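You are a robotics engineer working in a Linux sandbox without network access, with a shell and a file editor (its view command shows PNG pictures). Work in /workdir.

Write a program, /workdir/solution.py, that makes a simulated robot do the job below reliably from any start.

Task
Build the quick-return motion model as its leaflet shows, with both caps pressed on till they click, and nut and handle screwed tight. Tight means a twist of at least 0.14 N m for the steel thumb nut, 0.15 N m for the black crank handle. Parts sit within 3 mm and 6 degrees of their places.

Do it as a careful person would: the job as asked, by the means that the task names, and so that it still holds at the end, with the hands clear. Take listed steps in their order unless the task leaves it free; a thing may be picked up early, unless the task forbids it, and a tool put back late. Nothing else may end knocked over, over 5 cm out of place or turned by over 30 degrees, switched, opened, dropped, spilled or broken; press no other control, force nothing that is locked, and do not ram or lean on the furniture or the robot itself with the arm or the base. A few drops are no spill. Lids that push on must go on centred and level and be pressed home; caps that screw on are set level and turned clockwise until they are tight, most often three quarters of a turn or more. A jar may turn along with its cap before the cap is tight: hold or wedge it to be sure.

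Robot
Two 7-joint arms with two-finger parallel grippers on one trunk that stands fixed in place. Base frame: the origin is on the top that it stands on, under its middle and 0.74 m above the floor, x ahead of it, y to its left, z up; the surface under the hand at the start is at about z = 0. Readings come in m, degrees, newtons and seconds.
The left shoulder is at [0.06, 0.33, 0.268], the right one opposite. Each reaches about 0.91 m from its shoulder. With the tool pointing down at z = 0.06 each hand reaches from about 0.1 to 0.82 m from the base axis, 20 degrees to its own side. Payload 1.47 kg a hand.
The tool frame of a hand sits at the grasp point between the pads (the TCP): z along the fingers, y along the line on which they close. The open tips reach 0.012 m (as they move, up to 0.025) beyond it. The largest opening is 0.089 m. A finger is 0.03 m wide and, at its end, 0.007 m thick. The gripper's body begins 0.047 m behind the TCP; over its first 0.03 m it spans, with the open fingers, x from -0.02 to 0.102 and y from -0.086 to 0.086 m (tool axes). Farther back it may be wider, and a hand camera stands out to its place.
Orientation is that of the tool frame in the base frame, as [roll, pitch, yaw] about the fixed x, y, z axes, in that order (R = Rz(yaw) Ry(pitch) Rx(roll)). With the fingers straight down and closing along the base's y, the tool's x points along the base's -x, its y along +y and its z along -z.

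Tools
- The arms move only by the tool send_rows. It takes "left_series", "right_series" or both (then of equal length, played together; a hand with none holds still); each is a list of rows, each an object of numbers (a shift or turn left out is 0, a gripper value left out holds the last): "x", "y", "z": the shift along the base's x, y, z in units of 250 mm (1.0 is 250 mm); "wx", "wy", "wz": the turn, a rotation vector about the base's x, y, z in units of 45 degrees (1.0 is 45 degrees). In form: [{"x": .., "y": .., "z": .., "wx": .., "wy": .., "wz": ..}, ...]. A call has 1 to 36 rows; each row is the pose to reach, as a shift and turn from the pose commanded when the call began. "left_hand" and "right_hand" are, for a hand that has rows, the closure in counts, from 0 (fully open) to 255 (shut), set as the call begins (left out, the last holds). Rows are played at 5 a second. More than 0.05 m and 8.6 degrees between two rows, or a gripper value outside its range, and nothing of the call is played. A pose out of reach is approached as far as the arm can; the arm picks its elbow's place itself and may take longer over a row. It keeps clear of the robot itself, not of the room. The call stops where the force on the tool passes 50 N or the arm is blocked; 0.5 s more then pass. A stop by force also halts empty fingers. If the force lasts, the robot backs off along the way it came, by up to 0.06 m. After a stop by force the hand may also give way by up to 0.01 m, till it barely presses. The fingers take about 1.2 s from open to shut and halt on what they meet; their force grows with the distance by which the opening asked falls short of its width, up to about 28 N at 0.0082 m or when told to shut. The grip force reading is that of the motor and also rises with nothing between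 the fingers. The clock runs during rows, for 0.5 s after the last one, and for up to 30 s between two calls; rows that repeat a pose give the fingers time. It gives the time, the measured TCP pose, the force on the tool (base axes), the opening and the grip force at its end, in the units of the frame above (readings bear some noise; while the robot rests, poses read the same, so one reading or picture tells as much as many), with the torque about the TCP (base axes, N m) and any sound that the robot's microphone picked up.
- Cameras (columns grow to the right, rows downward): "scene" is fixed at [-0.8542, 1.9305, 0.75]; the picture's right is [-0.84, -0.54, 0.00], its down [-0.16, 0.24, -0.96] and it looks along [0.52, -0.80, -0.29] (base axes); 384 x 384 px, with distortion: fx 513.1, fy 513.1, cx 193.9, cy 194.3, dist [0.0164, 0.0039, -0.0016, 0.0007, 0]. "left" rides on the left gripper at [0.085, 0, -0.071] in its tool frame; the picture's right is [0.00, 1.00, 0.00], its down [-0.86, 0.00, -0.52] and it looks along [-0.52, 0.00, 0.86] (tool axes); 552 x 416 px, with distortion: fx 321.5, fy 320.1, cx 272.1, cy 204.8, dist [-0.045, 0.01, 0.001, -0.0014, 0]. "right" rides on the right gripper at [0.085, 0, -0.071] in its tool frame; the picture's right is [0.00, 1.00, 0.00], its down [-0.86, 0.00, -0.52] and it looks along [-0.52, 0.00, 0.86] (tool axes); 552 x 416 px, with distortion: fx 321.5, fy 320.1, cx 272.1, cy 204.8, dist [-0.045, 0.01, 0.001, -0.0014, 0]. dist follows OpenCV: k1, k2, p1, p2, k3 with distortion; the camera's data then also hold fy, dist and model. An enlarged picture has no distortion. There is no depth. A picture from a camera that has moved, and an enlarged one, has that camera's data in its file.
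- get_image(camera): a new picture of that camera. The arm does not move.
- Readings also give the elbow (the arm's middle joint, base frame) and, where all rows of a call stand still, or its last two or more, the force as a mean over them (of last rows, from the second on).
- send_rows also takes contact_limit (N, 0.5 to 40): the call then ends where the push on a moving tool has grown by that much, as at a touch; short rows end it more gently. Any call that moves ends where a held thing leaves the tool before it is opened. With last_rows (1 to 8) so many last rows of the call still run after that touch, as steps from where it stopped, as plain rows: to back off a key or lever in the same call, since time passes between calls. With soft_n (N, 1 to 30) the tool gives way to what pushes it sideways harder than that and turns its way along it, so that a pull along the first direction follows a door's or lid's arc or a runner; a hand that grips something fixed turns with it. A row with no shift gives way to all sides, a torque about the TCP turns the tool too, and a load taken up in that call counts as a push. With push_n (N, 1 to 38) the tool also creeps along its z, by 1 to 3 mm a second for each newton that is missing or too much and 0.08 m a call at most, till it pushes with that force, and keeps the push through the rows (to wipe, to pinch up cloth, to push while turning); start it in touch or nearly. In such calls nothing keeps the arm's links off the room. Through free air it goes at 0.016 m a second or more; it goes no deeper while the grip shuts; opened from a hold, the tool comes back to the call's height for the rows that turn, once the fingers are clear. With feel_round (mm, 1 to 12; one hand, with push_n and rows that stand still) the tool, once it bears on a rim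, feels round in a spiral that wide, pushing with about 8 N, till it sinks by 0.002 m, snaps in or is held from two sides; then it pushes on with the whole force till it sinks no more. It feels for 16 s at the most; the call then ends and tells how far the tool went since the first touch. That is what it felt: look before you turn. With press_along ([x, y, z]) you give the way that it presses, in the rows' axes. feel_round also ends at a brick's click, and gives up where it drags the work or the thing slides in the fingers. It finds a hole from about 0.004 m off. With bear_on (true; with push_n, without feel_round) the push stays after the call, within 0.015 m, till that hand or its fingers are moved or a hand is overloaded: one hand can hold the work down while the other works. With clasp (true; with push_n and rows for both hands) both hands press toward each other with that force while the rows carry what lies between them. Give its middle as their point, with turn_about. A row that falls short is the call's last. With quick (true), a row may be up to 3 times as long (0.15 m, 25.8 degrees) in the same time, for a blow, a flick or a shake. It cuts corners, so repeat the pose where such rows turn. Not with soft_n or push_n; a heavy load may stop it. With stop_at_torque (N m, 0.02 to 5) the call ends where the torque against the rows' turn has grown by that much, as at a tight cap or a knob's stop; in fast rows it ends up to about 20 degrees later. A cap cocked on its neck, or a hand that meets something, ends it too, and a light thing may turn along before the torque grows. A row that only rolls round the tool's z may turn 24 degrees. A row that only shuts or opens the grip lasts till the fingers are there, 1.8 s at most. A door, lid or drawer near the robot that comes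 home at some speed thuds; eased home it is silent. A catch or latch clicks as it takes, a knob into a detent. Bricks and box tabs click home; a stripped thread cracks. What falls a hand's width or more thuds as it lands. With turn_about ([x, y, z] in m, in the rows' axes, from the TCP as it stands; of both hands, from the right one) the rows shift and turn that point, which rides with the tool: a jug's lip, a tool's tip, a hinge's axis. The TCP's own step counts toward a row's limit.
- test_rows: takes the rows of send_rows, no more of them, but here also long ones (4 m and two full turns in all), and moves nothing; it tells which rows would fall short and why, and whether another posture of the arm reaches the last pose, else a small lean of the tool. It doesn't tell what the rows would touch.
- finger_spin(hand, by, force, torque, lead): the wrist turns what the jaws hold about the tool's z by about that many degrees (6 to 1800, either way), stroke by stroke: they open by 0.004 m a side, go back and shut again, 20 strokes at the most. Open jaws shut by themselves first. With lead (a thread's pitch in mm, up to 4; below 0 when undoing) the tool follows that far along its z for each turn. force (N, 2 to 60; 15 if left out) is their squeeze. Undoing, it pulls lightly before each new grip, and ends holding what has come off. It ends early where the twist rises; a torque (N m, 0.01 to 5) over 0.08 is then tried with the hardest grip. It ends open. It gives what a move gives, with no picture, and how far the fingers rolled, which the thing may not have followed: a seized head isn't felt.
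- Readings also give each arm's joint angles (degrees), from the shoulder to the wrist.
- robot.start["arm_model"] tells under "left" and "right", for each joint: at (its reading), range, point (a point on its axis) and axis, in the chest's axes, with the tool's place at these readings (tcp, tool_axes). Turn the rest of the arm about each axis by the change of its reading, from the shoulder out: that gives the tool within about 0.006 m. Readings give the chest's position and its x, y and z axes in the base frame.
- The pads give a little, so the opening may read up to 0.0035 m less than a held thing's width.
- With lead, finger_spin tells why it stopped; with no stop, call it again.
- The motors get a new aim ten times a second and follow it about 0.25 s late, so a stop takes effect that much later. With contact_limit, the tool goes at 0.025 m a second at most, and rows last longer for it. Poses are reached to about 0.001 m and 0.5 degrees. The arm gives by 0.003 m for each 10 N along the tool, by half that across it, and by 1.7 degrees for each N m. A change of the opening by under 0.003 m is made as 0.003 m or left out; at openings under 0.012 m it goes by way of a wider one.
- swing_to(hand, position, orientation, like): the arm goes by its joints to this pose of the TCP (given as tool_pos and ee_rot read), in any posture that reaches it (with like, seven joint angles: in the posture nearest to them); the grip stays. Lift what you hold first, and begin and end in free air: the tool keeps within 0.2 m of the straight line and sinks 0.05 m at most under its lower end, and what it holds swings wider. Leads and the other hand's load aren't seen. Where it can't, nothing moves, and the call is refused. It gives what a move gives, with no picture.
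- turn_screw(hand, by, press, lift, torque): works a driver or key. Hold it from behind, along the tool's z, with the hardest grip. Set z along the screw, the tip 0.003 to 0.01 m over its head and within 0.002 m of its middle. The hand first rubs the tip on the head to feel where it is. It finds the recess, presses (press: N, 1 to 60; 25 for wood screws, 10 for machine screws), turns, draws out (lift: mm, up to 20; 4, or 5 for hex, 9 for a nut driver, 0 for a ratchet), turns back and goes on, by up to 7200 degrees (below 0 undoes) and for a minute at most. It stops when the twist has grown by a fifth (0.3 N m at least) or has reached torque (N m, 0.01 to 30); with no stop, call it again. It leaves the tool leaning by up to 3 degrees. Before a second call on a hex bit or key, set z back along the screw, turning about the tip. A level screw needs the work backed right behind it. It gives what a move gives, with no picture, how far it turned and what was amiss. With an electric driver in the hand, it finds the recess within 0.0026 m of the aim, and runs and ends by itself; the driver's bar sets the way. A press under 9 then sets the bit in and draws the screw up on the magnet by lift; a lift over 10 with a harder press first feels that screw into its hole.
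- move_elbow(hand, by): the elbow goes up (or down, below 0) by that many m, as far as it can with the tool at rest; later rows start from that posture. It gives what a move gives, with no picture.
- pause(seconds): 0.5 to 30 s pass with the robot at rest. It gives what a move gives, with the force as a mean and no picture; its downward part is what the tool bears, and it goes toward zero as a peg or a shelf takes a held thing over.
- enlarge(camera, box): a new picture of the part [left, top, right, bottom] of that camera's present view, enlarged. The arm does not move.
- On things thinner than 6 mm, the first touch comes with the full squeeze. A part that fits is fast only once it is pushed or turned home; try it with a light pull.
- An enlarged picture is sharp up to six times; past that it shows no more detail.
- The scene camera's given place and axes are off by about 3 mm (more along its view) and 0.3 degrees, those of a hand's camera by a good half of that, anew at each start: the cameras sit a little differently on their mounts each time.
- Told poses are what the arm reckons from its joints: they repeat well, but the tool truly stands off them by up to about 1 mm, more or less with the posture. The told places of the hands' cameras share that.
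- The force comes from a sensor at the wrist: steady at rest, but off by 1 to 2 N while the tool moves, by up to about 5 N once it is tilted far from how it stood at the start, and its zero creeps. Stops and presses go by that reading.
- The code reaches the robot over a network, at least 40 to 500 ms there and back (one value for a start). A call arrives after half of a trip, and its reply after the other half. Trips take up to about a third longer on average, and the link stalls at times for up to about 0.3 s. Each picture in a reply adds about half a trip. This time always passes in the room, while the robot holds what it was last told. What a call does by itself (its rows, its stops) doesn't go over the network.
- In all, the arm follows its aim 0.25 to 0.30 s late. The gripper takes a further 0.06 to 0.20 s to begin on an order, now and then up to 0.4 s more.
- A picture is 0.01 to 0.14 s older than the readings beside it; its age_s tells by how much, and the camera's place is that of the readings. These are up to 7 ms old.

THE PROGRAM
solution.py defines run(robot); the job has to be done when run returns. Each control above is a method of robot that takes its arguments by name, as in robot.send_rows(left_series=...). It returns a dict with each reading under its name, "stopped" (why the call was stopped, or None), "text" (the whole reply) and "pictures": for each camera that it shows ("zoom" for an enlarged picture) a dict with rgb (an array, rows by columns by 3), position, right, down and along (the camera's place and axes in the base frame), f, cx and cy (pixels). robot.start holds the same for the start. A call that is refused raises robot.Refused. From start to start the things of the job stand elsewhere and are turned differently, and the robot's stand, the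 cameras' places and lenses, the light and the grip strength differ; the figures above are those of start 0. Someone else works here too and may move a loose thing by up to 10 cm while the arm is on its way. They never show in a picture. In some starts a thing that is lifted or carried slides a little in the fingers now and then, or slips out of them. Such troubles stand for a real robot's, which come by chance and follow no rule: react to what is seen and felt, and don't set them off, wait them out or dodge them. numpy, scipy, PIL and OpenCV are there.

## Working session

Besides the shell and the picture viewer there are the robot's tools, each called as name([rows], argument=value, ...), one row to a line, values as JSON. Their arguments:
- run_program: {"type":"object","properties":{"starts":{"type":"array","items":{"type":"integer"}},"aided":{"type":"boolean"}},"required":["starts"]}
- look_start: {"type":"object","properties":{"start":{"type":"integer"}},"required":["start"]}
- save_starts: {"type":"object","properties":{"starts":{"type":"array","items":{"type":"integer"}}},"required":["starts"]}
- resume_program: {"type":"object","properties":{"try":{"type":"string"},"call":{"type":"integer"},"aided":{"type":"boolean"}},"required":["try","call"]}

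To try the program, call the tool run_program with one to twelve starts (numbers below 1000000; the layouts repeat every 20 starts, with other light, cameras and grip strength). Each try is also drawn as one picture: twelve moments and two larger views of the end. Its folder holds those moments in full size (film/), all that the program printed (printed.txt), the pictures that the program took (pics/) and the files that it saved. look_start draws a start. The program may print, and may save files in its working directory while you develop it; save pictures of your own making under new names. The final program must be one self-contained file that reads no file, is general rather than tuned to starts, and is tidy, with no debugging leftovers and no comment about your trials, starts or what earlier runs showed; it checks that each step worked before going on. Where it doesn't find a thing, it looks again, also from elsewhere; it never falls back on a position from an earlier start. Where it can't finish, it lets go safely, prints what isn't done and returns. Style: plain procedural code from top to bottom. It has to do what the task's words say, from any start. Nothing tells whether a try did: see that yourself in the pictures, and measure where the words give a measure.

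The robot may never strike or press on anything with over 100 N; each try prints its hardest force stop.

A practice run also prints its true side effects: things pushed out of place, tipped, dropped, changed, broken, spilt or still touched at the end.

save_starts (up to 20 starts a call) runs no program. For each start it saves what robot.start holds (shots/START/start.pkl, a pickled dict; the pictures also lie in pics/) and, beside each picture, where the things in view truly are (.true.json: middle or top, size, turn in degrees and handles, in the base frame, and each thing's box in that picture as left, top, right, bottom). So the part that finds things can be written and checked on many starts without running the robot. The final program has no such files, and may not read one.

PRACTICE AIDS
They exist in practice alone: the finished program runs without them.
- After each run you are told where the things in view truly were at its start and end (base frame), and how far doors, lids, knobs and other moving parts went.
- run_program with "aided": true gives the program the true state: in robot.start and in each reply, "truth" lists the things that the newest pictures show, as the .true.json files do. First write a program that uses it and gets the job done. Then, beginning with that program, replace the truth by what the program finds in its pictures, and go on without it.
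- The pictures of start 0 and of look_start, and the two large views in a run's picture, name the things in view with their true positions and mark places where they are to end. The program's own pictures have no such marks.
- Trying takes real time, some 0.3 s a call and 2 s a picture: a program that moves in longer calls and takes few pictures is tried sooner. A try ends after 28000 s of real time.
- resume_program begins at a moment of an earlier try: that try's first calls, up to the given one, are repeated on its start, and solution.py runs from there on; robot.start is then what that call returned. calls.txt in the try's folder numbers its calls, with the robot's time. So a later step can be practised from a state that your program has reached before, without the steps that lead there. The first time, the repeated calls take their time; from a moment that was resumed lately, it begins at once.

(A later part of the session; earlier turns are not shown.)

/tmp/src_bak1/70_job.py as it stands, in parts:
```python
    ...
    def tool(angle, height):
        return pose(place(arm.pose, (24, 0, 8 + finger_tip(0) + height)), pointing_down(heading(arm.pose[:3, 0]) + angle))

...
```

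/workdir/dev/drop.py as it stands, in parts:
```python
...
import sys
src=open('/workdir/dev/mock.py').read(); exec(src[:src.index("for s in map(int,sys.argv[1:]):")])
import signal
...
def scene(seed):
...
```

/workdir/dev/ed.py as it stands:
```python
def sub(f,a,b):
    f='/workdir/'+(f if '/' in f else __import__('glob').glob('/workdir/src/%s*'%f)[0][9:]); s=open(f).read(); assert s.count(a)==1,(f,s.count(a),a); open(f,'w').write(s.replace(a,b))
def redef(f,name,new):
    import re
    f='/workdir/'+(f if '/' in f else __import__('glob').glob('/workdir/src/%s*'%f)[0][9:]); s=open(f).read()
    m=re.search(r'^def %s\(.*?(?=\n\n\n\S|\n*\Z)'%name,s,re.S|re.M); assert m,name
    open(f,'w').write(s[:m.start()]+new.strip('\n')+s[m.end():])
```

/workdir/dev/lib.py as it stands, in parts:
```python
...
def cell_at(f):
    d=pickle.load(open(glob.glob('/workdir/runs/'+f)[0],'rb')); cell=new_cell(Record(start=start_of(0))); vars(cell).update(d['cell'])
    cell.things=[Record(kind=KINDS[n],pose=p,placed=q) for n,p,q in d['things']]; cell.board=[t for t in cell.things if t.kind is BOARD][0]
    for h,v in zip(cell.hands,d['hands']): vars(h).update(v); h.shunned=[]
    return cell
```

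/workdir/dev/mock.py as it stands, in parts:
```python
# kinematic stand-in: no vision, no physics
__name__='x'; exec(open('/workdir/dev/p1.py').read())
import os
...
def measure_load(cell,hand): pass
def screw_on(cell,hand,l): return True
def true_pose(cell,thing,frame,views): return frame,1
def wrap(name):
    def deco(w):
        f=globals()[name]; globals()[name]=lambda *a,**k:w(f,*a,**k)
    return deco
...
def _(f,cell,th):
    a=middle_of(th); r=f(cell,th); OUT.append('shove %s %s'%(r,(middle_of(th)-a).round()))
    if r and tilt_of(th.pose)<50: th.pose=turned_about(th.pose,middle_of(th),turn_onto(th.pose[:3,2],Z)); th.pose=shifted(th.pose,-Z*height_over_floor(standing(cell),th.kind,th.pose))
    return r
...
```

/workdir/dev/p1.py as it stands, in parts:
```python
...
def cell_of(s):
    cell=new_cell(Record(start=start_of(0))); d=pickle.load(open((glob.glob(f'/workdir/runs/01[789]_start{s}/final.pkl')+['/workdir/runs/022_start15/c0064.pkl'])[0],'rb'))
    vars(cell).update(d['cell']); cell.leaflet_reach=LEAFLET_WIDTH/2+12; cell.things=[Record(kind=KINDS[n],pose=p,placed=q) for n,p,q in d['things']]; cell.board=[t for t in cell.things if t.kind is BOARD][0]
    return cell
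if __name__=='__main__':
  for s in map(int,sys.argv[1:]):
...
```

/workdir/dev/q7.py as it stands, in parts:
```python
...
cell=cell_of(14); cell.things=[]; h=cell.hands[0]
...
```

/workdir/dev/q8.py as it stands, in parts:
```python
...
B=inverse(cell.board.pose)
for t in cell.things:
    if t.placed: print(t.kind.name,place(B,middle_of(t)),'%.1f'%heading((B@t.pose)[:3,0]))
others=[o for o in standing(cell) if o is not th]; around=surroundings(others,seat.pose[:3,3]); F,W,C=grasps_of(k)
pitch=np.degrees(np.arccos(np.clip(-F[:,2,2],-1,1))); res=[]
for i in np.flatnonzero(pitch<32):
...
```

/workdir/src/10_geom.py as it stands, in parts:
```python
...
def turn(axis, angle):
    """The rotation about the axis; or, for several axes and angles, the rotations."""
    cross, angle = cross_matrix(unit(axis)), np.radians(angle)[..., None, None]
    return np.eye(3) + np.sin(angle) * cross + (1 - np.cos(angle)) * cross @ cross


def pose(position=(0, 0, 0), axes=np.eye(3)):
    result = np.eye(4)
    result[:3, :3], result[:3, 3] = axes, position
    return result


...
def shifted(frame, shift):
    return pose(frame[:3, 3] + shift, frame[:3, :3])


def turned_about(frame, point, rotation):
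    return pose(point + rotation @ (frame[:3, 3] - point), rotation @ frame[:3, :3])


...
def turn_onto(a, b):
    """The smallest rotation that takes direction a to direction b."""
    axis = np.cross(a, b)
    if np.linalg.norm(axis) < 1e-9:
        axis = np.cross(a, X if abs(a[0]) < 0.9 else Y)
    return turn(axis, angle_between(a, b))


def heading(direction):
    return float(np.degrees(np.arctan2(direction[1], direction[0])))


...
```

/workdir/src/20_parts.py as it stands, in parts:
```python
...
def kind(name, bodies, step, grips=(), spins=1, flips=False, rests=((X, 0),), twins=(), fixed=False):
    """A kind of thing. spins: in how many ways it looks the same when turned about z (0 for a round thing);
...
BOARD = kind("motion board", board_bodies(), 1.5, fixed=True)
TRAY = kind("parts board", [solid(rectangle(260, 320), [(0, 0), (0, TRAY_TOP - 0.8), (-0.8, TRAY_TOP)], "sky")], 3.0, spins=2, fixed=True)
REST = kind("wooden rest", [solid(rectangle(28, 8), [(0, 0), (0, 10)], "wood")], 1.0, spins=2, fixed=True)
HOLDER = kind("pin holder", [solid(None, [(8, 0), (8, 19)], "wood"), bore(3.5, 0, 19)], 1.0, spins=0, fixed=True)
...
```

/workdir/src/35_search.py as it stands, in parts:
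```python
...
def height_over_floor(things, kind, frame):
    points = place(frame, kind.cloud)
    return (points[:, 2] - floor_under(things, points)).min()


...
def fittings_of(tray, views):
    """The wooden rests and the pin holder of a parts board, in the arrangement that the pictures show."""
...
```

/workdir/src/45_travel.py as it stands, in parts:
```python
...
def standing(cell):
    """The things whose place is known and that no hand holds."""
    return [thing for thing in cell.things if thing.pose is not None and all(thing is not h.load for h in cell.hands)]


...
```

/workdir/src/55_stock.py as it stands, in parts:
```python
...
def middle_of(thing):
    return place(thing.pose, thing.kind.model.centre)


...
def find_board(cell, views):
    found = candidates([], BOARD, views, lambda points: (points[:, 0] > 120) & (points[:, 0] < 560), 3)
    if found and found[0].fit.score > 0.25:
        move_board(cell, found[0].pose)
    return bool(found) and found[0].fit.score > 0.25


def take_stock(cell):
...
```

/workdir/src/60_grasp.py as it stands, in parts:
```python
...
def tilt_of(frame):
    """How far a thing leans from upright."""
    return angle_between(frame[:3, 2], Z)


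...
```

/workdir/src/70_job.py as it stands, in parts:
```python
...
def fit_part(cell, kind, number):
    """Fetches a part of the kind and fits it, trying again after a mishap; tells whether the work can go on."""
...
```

```bash
cd /workdir; cat > /tmp/q.py <<'E'
exec(open('/workdir/dev/lib.py').read())
for r in sorted(glob.glob('/workdir/runs/03[678]_*')):
    f=sorted(glob.glob(r+'/c0*.pkl')); cell=cell_at(f[-1].split('runs/')[1])
    print(r[-11:],[('%.1f'%t.pose[2,3],'%.2f'%tilt_of(t.pose)) for t in cell.things if t.kind in (TRAY,BOARD)])
E
python3 /tmp/q.py; grep -h "inspect.*True" runs/03[678]_*/log.txt | sed 's/.*err \[//; s/\].*//' | awk '{if($3<5&&$3>-5)print $3}' | sort -n | awk '{a[NR]=$1} END{print a[int(NR*.01)+1],a[int(NR*.1)],a[int(NR*.5)],a[int(NR*.9)],a[int(NR*.99)],NR}'
```

```text
036_start42 [('-1.2', '0.11'), ('-0.0', '0.13'), ('-0.3', '0.11')]
036_start48 [('-0.5', '0.20'), ('0.0', '0.14'), ('0.3', '0.11')]
036_start51 [('-0.5', '0.13'), ('-0.1', '0.09'), ('-0.0', '0.29')]
036_start52 [('-0.0', '0.08'), ('0.5', '0.26'), ('-0.2', '0.09')]
036_start53 [('0.2', '0.10'), ('0.1', '0.43'), ('0.2', '0.24')]
036_start63 [('-0.4', '0.05'), ('-0.3', '0.21'), ('-0.1', '0.09')]
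037_start54 [('0.2', '0.09'), ('0.1', '0.30'), ('0.0', '0.05')]
037_start55 [('0.1', '0.16'), ('-0.1', '0.13'), ('0.3', '0.30')]
037_start56 [('-1.0', '0.19'), ('0.1', '0.32'), ('-0.4', '0.33')]
037_start57 [('-0.2', '0.13'), ('0.2', '0.22'), ('0.0', '0.39')]
037_start58 [('0.2', '0.12'), ('0.1', '0.20'), ('0.1', '0.06')]
037_start59 [('-0.1', '0.05'), ('-0.1', '0.53'), ('0.5', '0.52')]
038_start60 [('0.0', '0.14'), ('0.1', '0.15'), ('-0.1', '0.29')]
038_start61 [('0.0', '0.12'), ('0.3', '0.34'), ('0.2', '0.16')]
038_start75 [('0.0', '0.08'), ('-0.3', '0.14'), ('-0.2', '0.05')]
038_start76 [('-0.7', '0.04'), ('0.0', '0.18'), ('-0.1', '0.23')]
038_start77 [('-0.5', '0.09'), ('0.3', '0.42'), ('0.0', '0.43')]
038_start78 [('-0.3', '0.18'), ('0.1', '0.07'), ('0.2', '0.43')]
-2.1 -1.3 -0.4 0.5 1.1 325
```

```bash
cd /workdir; cat > /tmp/e.py <<'E'
exec(open('/workdir/dev/ed.py').read())
sub('55','''        if found and found[0].fit.score > 0.25:
            for thing in [found[0]] + fittings_of(found[0], views):
''','''        if found and found[0].fit.score > 0.25:
            tray = found[0]
            tray.pose = pose(tray.pose[:3, 3] * (1, 1, 0), turn(Z, heading(tray.pose[:3, 0])))
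            for thing in [tray] + fittings_of(tray, views):
''')
sub('55','''            break
    return True


def follow_leads''','''            break
    sunk = -height_over_floor(standing(cell), thing.kind, thing.pose)
    if 0.5 < sunk < 3:
        thing.pose = shifted(thing.pose, (sunk - 0.5) * Z)
    return True


def follow_leads''')
E
python3 /tmp/e.py; python3 - <<'E'
s=open('/workdir/dev/p1.py').read()
s=s.replace("    return cell\n","    for t in cell.things:\n        if t.kind.fixed: t.pose=pose(t.pose[:3,3]*(1,1,t.kind in (REST,HOLDER)), turn(Z,heading(t.pose[:3,0])))\n    return cell\n",1)
open('/workdir/dev/p1.py','w').write(s)
E
(timeout 570 python3 dev/drop.py 4 200 > /tmp/d1 2>&1 &); timeout 570 python3 dev/drop.py 1047 200 > /tmp/d2 2>&1; cat /tmp/d1 /tmp/d2 | wc -l; grep -hv " ok " /tmp/d1 /tmp/d2 | cut -c1-200; grep -h " ok " /tmp/d1 /tmp/d2 | grep "shove\|\[[a-zA-Z]" | cut -c1-200
```

```text
92
4 FAIL LATE L14 curved arrow t90 [ 448. -101.   16.] 120s r0.9p90 [no hand_over] lay 90 shove True [26.  0.  0.]
10 FAIL LATE L15 curved arrow t90 [ 311. -433.   24.] 120s r1.6p90 [no hand_over] lay 90 shove True [-13. -23.   0.] shove True [13. 23.  0.]
 in next_move
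    return fetch(cell, thing, seat)
  File "/workdir/src/70_job.py", line 351, in fetch
    return shove(cell, thing)
  File "<string>", line 39, in <lambda>
  File "<string>", line 59, in _
  File "/workdir/src/65_handle.py", line 171, in shove
    set_fingers(cell, hand, 0)
    ~~~~~~~~~~~^^^^^^^^^^^^^^^
  File "/workdir/src/40_arm.py", line 227, in set_fingers
    return move(cell, hand, hand.tool, width=width)
  File "<string>", line 28, in move
AttributeError: 'Record' object has no attribute 'want'
1047 FAIL False L2 link t0 [ 268. -262.   11.] 5s r1.6 [no line_up]
1063 FAIL LATE L8 curved arrow t90 [ 394. -314.   24.] 120s shove True [ 0. 26.  0.] shove True [  0. -26.   0.]
1067 FAIL LATE L0 double arrow t90 [ 289. -218.   22.] 120s r0.7p90 [no hand_over] lay 90 shove True [-25.  -7.   0.] shove True [25. -7.  0.]
15 ok L18 push cap t90 [268. 126.   8.] 10s l2.5p90 [no hand_over] lay 90 r4.5p90 25 l0.8
1052 ok L12 slide block t90 [443. 318.  10.] 25s l1.3p90 [no hand_over] lay 90 r4.8p75 15 l3.0
1057 ok L16 guide rail t90 [ 418. -378.   14.] 33s r1.0p90 l3.0p15 [gap 97 -17 set_fingers [328.  -3. 207.] l90 [ 32. -12.   0. 169. 139.  72. 105.]] lay 5 r1.1
1058 ok L19 crank wheel t0 [199. 168.  27.] 1s r1.1 [gap -7 156 lift [190. 174. 122.] l0 [ 76.  17.   0. 114.  -0.  49. -70.]]
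```

```bash
cd /workdir; pkill -f drop.py; python3 - <<'E'
s=open('/workdir/dev/mock.py').read()
s=s.replace("if r and tilt_of(th.pose)<50: th.pose=turned_about(th.pose,middle_of(th),turn_onto(th.pose[:3,2],Z))","if r and (tilt_of(th.pose)<50 or 'arrow' in th.kind.name): th.pose=turned_about(th.pose,middle_of(th),turn_onto(th.pose[:3,2],Z))")
open('/workdir/dev/mock.py','w').write(s)
E
cat > dev/q9.py <<'E'
import sys; seed=int(sys.argv[1]); sys.argv=sys.argv[:1]
exec(open('/workdir/dev/drop.py').read())
s,cell,k,n,th=scene(seed); N=[0]
for nm in ('views_of_seat','seating_now','travel','adjust','steady_arm','line_up'):
    @wrap(nm)
    def _(f,*a,nm=nm):
        r=f(*a); N[0]+=1
        if N[0]<40 and not (nm=='travel' and sys._getframe(2).f_code.co_name=='two_views'): print(nm,len(r) if isinstance(r,list) else bool(r),a[1].name,[h.tool[:3,3].round() for h in cell.hands],a[1].joints.round())
        return r
fit_part(cell,k,n)
E
python3 dev/q9.py 1047 | cut -c1-200 | head -24
```

```text
travel True right [array([365., 284., 350.]), array([ 272., -261.,   80.])] [-41. -80.  70. 170.  69.  84. -48.]
adjust True right [array([365., 284., 350.]), array([ 272., -261.,   80.])] [-41. -80.  70. 170.  69.  84. -48.]
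seating_now True right [array([365., 284., 350.]), array([ 272., -261.,  115.])] [-42. -82.  61. 167.  60.  88. -48.]
seating_now True right [array([365., 284., 350.]), array([ 272., -261.,  115.])] [-42. -82.  61. 167.  60.  88. -48.]
travel True left [array([372., -47., 115.]), array([ 272., -261.,  115.])] [ 50.  12.   0. 122.   0.  46.  20.]
adjust True left [array([372., -47., 100.]), array([ 272., -261.,  115.])] [ 50.  14.   0. 123.   0.  44.  20.]
steady_arm True right [array([372., -47.,  68.]), array([ 272., -261.,  115.])] [-42. -82.  61. 167.  60.  88. -48.]
seating_now False right [array([372., -47.,  68.]), array([ 272., -261.,  115.])] [-42. -82.  61. 167.  60.  88. -48.]
line_up False right [array([372., -47.,  68.]), array([ 272., -261.,  115.])] [-42. -82.  61. 167.  60.  88. -48.]
adjust True left [array([372., -47.,  69.]), array([ 272., -261.,  115.])] [ 50.  17.   0. 124.   0.  39.  20.]
seating_now True right [array([372., -47., 139.]), array([ 272., -261.,  115.])] [-42. -82.  61. 167.  60.  88. -48.]
seating_now True right [array([372., -47., 139.]), array([ 272., -261.,  115.])] [-42. -82.  61. 167.  60.  88. -48.]
travel True left [array([372., -47., 115.]), array([ 272., -261.,  115.])] [ 50.  12.   0. 122.   0.  46.  20.]
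adjust True left [array([372., -47., 100.]), array([ 272., -261.,  115.])] [ 50.  14.   0. 123.   0.  44.  20.]
steady_arm True right [array([372., -47.,  68.]), array([ 272., -261.,  115.])] [-42. -82.  61. 167.  60.  88. -48.]
seating_now False right [array([372., -47.,  68.]), array([ 272., -261.,  115.])] [-42. -82.  61. 167.  60.  88. -48.]
line_up False right [array([372., -47.,  68.]), array([ 272., -261.,  115.])] [-42. -82.  61. 167.  60.  88. -48.]
adjust True left [array([372., -47.,  69.]), array([ 272., -261.,  115.])] [ 50.  17.   0. 124.   0.  39.  20.]
seating_now True right [array([372., -47., 139.]), array([ 272., -261.,  115.])] [-42. -82.  61. 167.  60.  88. -48.]
seating_now True right [array([372., -47., 139.]), array([ 272., -261.,  115.])] [-42. -82.  61. 167.  60.  88. -48.]
travel True left [array([372., -47., 115.]), array([ 272., -261.,  115.])] [ 50.  12.   0. 122.   0.  46.  20.]
adjust True left [array([372., -47., 100.]), array([ 272., -261.,  115.])] [ 50.  14.   0. 123.   0.  44.  20.]
steady_arm True right [array([372., -47.,  68.]), array([ 272., -261.,  115.])] [-42. -82.  61. 167.  60.  88. -48.]
seating_now False right [array([372., -47.,  68.]), array([ 272., -261.,  115.])] [-42. -82.  61. 167.  60.  88. -48.]
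```

```bash
cd /workdir; ps aux | grep -E "drop.py|mock.py" | grep -v grep; wc -l src/*; cat src/65_handle.py
```

```text
   218 src/10_geom.py
   142 src/20_parts.py
   149 src/30_fit.py
   349 src/35_search.py
   233 src/40_arm.py
   176 src/45_travel.py
   122 src/50_look.py
   252 src/55_stock.py
   218 src/60_grasp.py
   197 src/65_handle.py
   433 src/70_job.py
  2489 total


# ---------------------------------------------------------------- picking up and putting down

SHOVE = 26.0


def adjust(cell, hand, goal):
    """A small, exact move by the joints."""
    joints = posture(hand, goal, hand.joints, slack=1)
    return joints is not None and follow(cell, hand, [(goal, joints)])


def advance(cell, hand, goal, way, slow, force):
    """Goes along the way till level with the goal, the last slow mm gently, or till the force is met.

    It tells how much is left.
    """
    def left():
        return (goal[:3, 3] - hand.tool[:3, 3]) @ way

    if left() < slow + 3 or not move(cell, hand, shifted(hand.tool, (left() - slow) * way), 4, contact_limit=force)["stopped"]:
        move(cell, hand, shifted(hand.tool, left() * way), 1, contact_limit=force)
    return left()


def press(cell, hand, force, rows, **options):
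    """Pushes straight down with the force for so many rows."""
    return move(cell, hand, hand.tool, rest=rows - 1, push_n=force, press_along=[0, 0, -1], **options)


def bear_down(cell, hand, force):
    """Pushes down with the finger tips and keeps the push, giving way sideways so as to drag nothing along."""
    press(cell, hand, force, 7, soft_n=1.5, bear_on=True)


def let_go(cell, hand, width):
    release(hand)
    set_fingers(cell, hand, width)


def withdraw(cell, hand, distance=HOVER):
    move(cell, hand, hand.tool @ pose((0, 0, -distance)), 12)


def lift_off(cell, hand):
    """Raises the empty hand clear of what it has touched, and opens it."""
    if hand.bearing:
        adjust(cell, hand, shifted(hand.tool, 1.5 * Z))  # a move by the joints takes the push off without dragging
    hand.bearing = False
    move(cell, hand, shifted(hand.tool, 25 * Z), 5)
    move(cell, hand, hand.tool @ BACK, 15, width=OPEN, rest=2)


def clear_after_slip(cell, thing):
    """Frees the hands after the part has slipped out; it counts as lying where it was last held."""
    if not over_model(standing(cell), middle_of(thing)[None])[0] or middle_of(thing)[2] > 80:
        thing.pose = shifted(thing.pose, -Z * height_over_floor(standing(cell), thing.kind, thing.pose))
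    for hand in cell.hands:
        if hand.tool[2, 3] < 110:
            lift_off(cell, hand)
        elif hand.width < OPEN - 5:
            set_fingers(cell, hand, OPEN)


def measure_load(cell, hand):
    """Measures from a picture how the part sits between the fingers.

    One picture tells little about distance, so a part that isn't where it was gripped is taken to have slid down.
    """
    model, width = hand.load.kind.model, round(hand.width)
    points = place(hand.in_hand, hand.load.kind.cloud[::10])
    view = photograph(cell, hand, place(hand.tool, points[np.abs(points[:, 0]) < 80]), 8, 4.5)
    view.camera, view.covers = hand.mount, [(finger_model(width), FINGER_FRAME)]
    for box in hand_boxes(width)[2:8]:
        blank_out(view, box_corners(box), 1)
    down = unit(-hand.tool[2, :3] * (1, 0, 1))

    def fit_from(guess, reaches, shifts, turns):
        prior = belief(hand.gripped, shifts, turns, np.c_[np.cross(Y, down), Y, down])
        frame = refine(model, guess, [view], reaches, prior=prior)
        return support(model, frame, [view]).edges, frame

    merit, best = fit_from(hand.in_hand, (1.2, 0.6, 0.35, 0.25), (0.6, 0.2, 1.2), (0.7, 1.5, 0.7))
    pads = Z * (finger_tip(width) - 5)
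    for drop, pitch in itertools.product((0, 2.5, 5, 9), (-12, 0, 12) if merit < 0.45 else (0,)):
        guess = shifted(turned_about(hand.gripped, pads, turn(Y, pitch)), drop * down)
        other, frame = fit_from(guess, (2.5, 1.2, 0.6, 0.35, 0.25), (0.5 + model.radius / 30, 0.3, 5), (1.5, 8, 1.5))
        if other > merit + 0.05:
            merit, best = other - 0.04, frame
    hand.in_hand = best


def grip(cell, thing, plan):
    """Closes the fingers on the part as planned; tells whether they hold it."""
    hand, model = plan.hand, thing.kind.model
    if not travel(cell, hand, thing.pose @ plan.frame @ BACK, thing.pose @ plan.frame, plan.opening):
        return False
    points = place(thing.pose, thing.kind.cloud[::10])
    view = look(cell, hand, points[np.linalg.norm(points - hand.tool[:3, 3], axis=1) < 110], 10, 4)
    frame = refine(model, thing.pose, [view], (2.5, 1.2, 0.6, 0.3), prior=belief(thing.pose, (2, 2, 0.4), (1, 1, 2)))
    if support(model, frame, [view]).edges < 0.25:
        return False
    thing.pose, goal = frame, frame @ plan.frame
    set_fingers(cell, hand, plan.opening)
    left = advance(cell, hand, goal, goal[:3, 2], 6, 5) if adjust(cell, hand, goal @ BACK) else HOVER
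    if left < 3:
        if abs(hand.force[2]) > 2.5:
            withdraw(cell, hand, 1)
        missed = place(inverse(hand.tool), goal[:3, 3]) * (1, 0, 1)
        set_fingers(cell, hand, 0)
        if -5 < hand.width - plan.width < 2:
            hand.load, hand.grip_width, hand.squeezed = thing, plan.width, hand.width
            hand.in_hand = hand.gripped = pose(missed) @ inverse(plan.frame)
            return True
        set_fingers(cell, hand, plan.opening)
    withdraw(cell, hand)
    set_fingers(cell, hand, OPEN)
    return False


def lift(cell, hand):
    move(cell, hand, shifted(hand.tool, 25 * Z), 3)
    move(cell, hand, shifted(hand.tool, 55 * Z), 12)
    measure_load(cell, hand)


def hand_over(cell, giver, seat):
    """Passes a part that is held by its top and bottom faces to the other hand; tells whether that hand got it."""
    thing = giver.load
    way = offering(giver, thing.kind, giver.in_hand, giver.grip_width, reach_checker(cell))
    if way is None or not travel(cell, giver, way.tool):
        return False
    release(giver)
    giver.bearing = True
    plan = plan_pick(cell, thing, seat)
    taken = plan is not None and grip(cell, thing, plan)
    giver.bearing = False
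    if not taken:
        giver.load = thing
        return False
    set_fingers(cell, giver, giver.grip_width + 30)
    withdraw(cell, giver, 80)
    set_fingers(cell, giver, OPEN)
    lift(cell, plan.hand)
    return True


def shove(cell, thing):
    """Pushes a part that no grasp suits to where it has more room, or topples one on edge; tells whether it could."""
    others, centre = [other for other in standing(cell) if other is not thing], middle_of(thing) * (1, 1, 0)
    points, clutter = place(thing.pose, thing.kind.cloud[::3]), clutter_map(cell, others)
    around, floor, options = surroundings(others, centre), floor_under(others, points).min(), []
    on_edge = abs(thing.pose[2, 2]) < 0.5 and np.ptp(points[:, 2]) > 1.4 * np.ptp(thing.kind.cloud[:, 2])
    for angle in range(0, 360, 15):
        way, local = turn(Z, angle) @ X, (points - centre) @ turn(Z, angle)
        rooms = [clutter.query((points + share * SHOVE * way)[:, :2])[0].min() for share in (0, 0.5, 1)]
        merit = min(rooms[2], 25) - 10 * (rooms[1] < rooms[0] - 1) + 90 * on_edge * abs(way @ thing.pose[:3, 2])
        for aside in (0, -9, 9) if floor_under(others, points + SHOVE * way).max() <= floor else ():
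            met = local[np.abs(local[:, 1] - aside) < 17]
            levels = np.linspace(met[:, 2].min() + 2.5, met[:, 2].max() - 3.5, 3)
            for (rise, level), hand, side in itertools.product(enumerate(levels[2 * on_edge:]), cell.hands, (90, -90)):
                first = pose(centre + turn(Z, angle) @ (met[:, 0].min() - 16, aside, level + finger_tip(0)),
                             pointing_down(angle + side))
                options.append((merit - abs(aside) / 3 - 2 * rise - 5 * wrist_cost(hand, first), hand, first, way))
    can_reach = reach_checker(cell)
    for _, hand, first, way in sorted(options, key=lambda option: -option[0]):
        last = shifted(first, (SHOVE + 9) * way)
        if all(hand_gap(around, tool, 0, 1) > 1.5 for tool in (first, between(first, last, 0.5), last)) \
                and can_reach(hand, first, 0) and can_reach(hand, last, 0) and travel(cell, hand, first @ BACK, first, 1):
            set_fingers(cell, hand, 0)
            if advance(cell, hand, first, -Z, 6, 5) < 2:
                move(cell, hand, last, 1, contact_limit=6)
                thing.pose = shifted(thing.pose, way * max((hand.tool - first)[:3, 3] @ way - 9, 0))
                move(cell, hand, shifted(hand.tool, -3 * way), 3)
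            lift_off(cell, hand)
            return True
    return False


def put_down(cell, hand):
    """Puts the held part down on a free spot, turned toward upright as far as the hand can; tells whether it could."""
    thing, width, can_reach = hand.load, hand.grip_width, reach_checker(cell)
    spot = free_spot(cell, thing)
    around = surroundings(standing(cell), spot)
    cell.spots.append(spot)
    for tilt in (90, 90, 180) if thing.kind is PIN else (0, 0, 0, 90, 180):
        for alike in thing.kind.alike[::len(thing.kind.alike) // 2] if thing.kind.flips else [np.eye(4)]:
            way = laying(hand, thing.kind, hand.in_hand @ alike, width, tilt, spot, around, can_reach)
            if way is not None and travel(cell, hand, shifted(way.tool, HOVER * Z), way.tool):
                advance(cell, hand, way.tool, -Z, 8, 4)
                let_go(cell, hand, width + 12)
                move(cell, hand, shifted(hand.tool, 8 * Z), 3)
                withdraw(cell, hand)
                set_fingers(cell, hand, OPEN)
                return True
    return False
```

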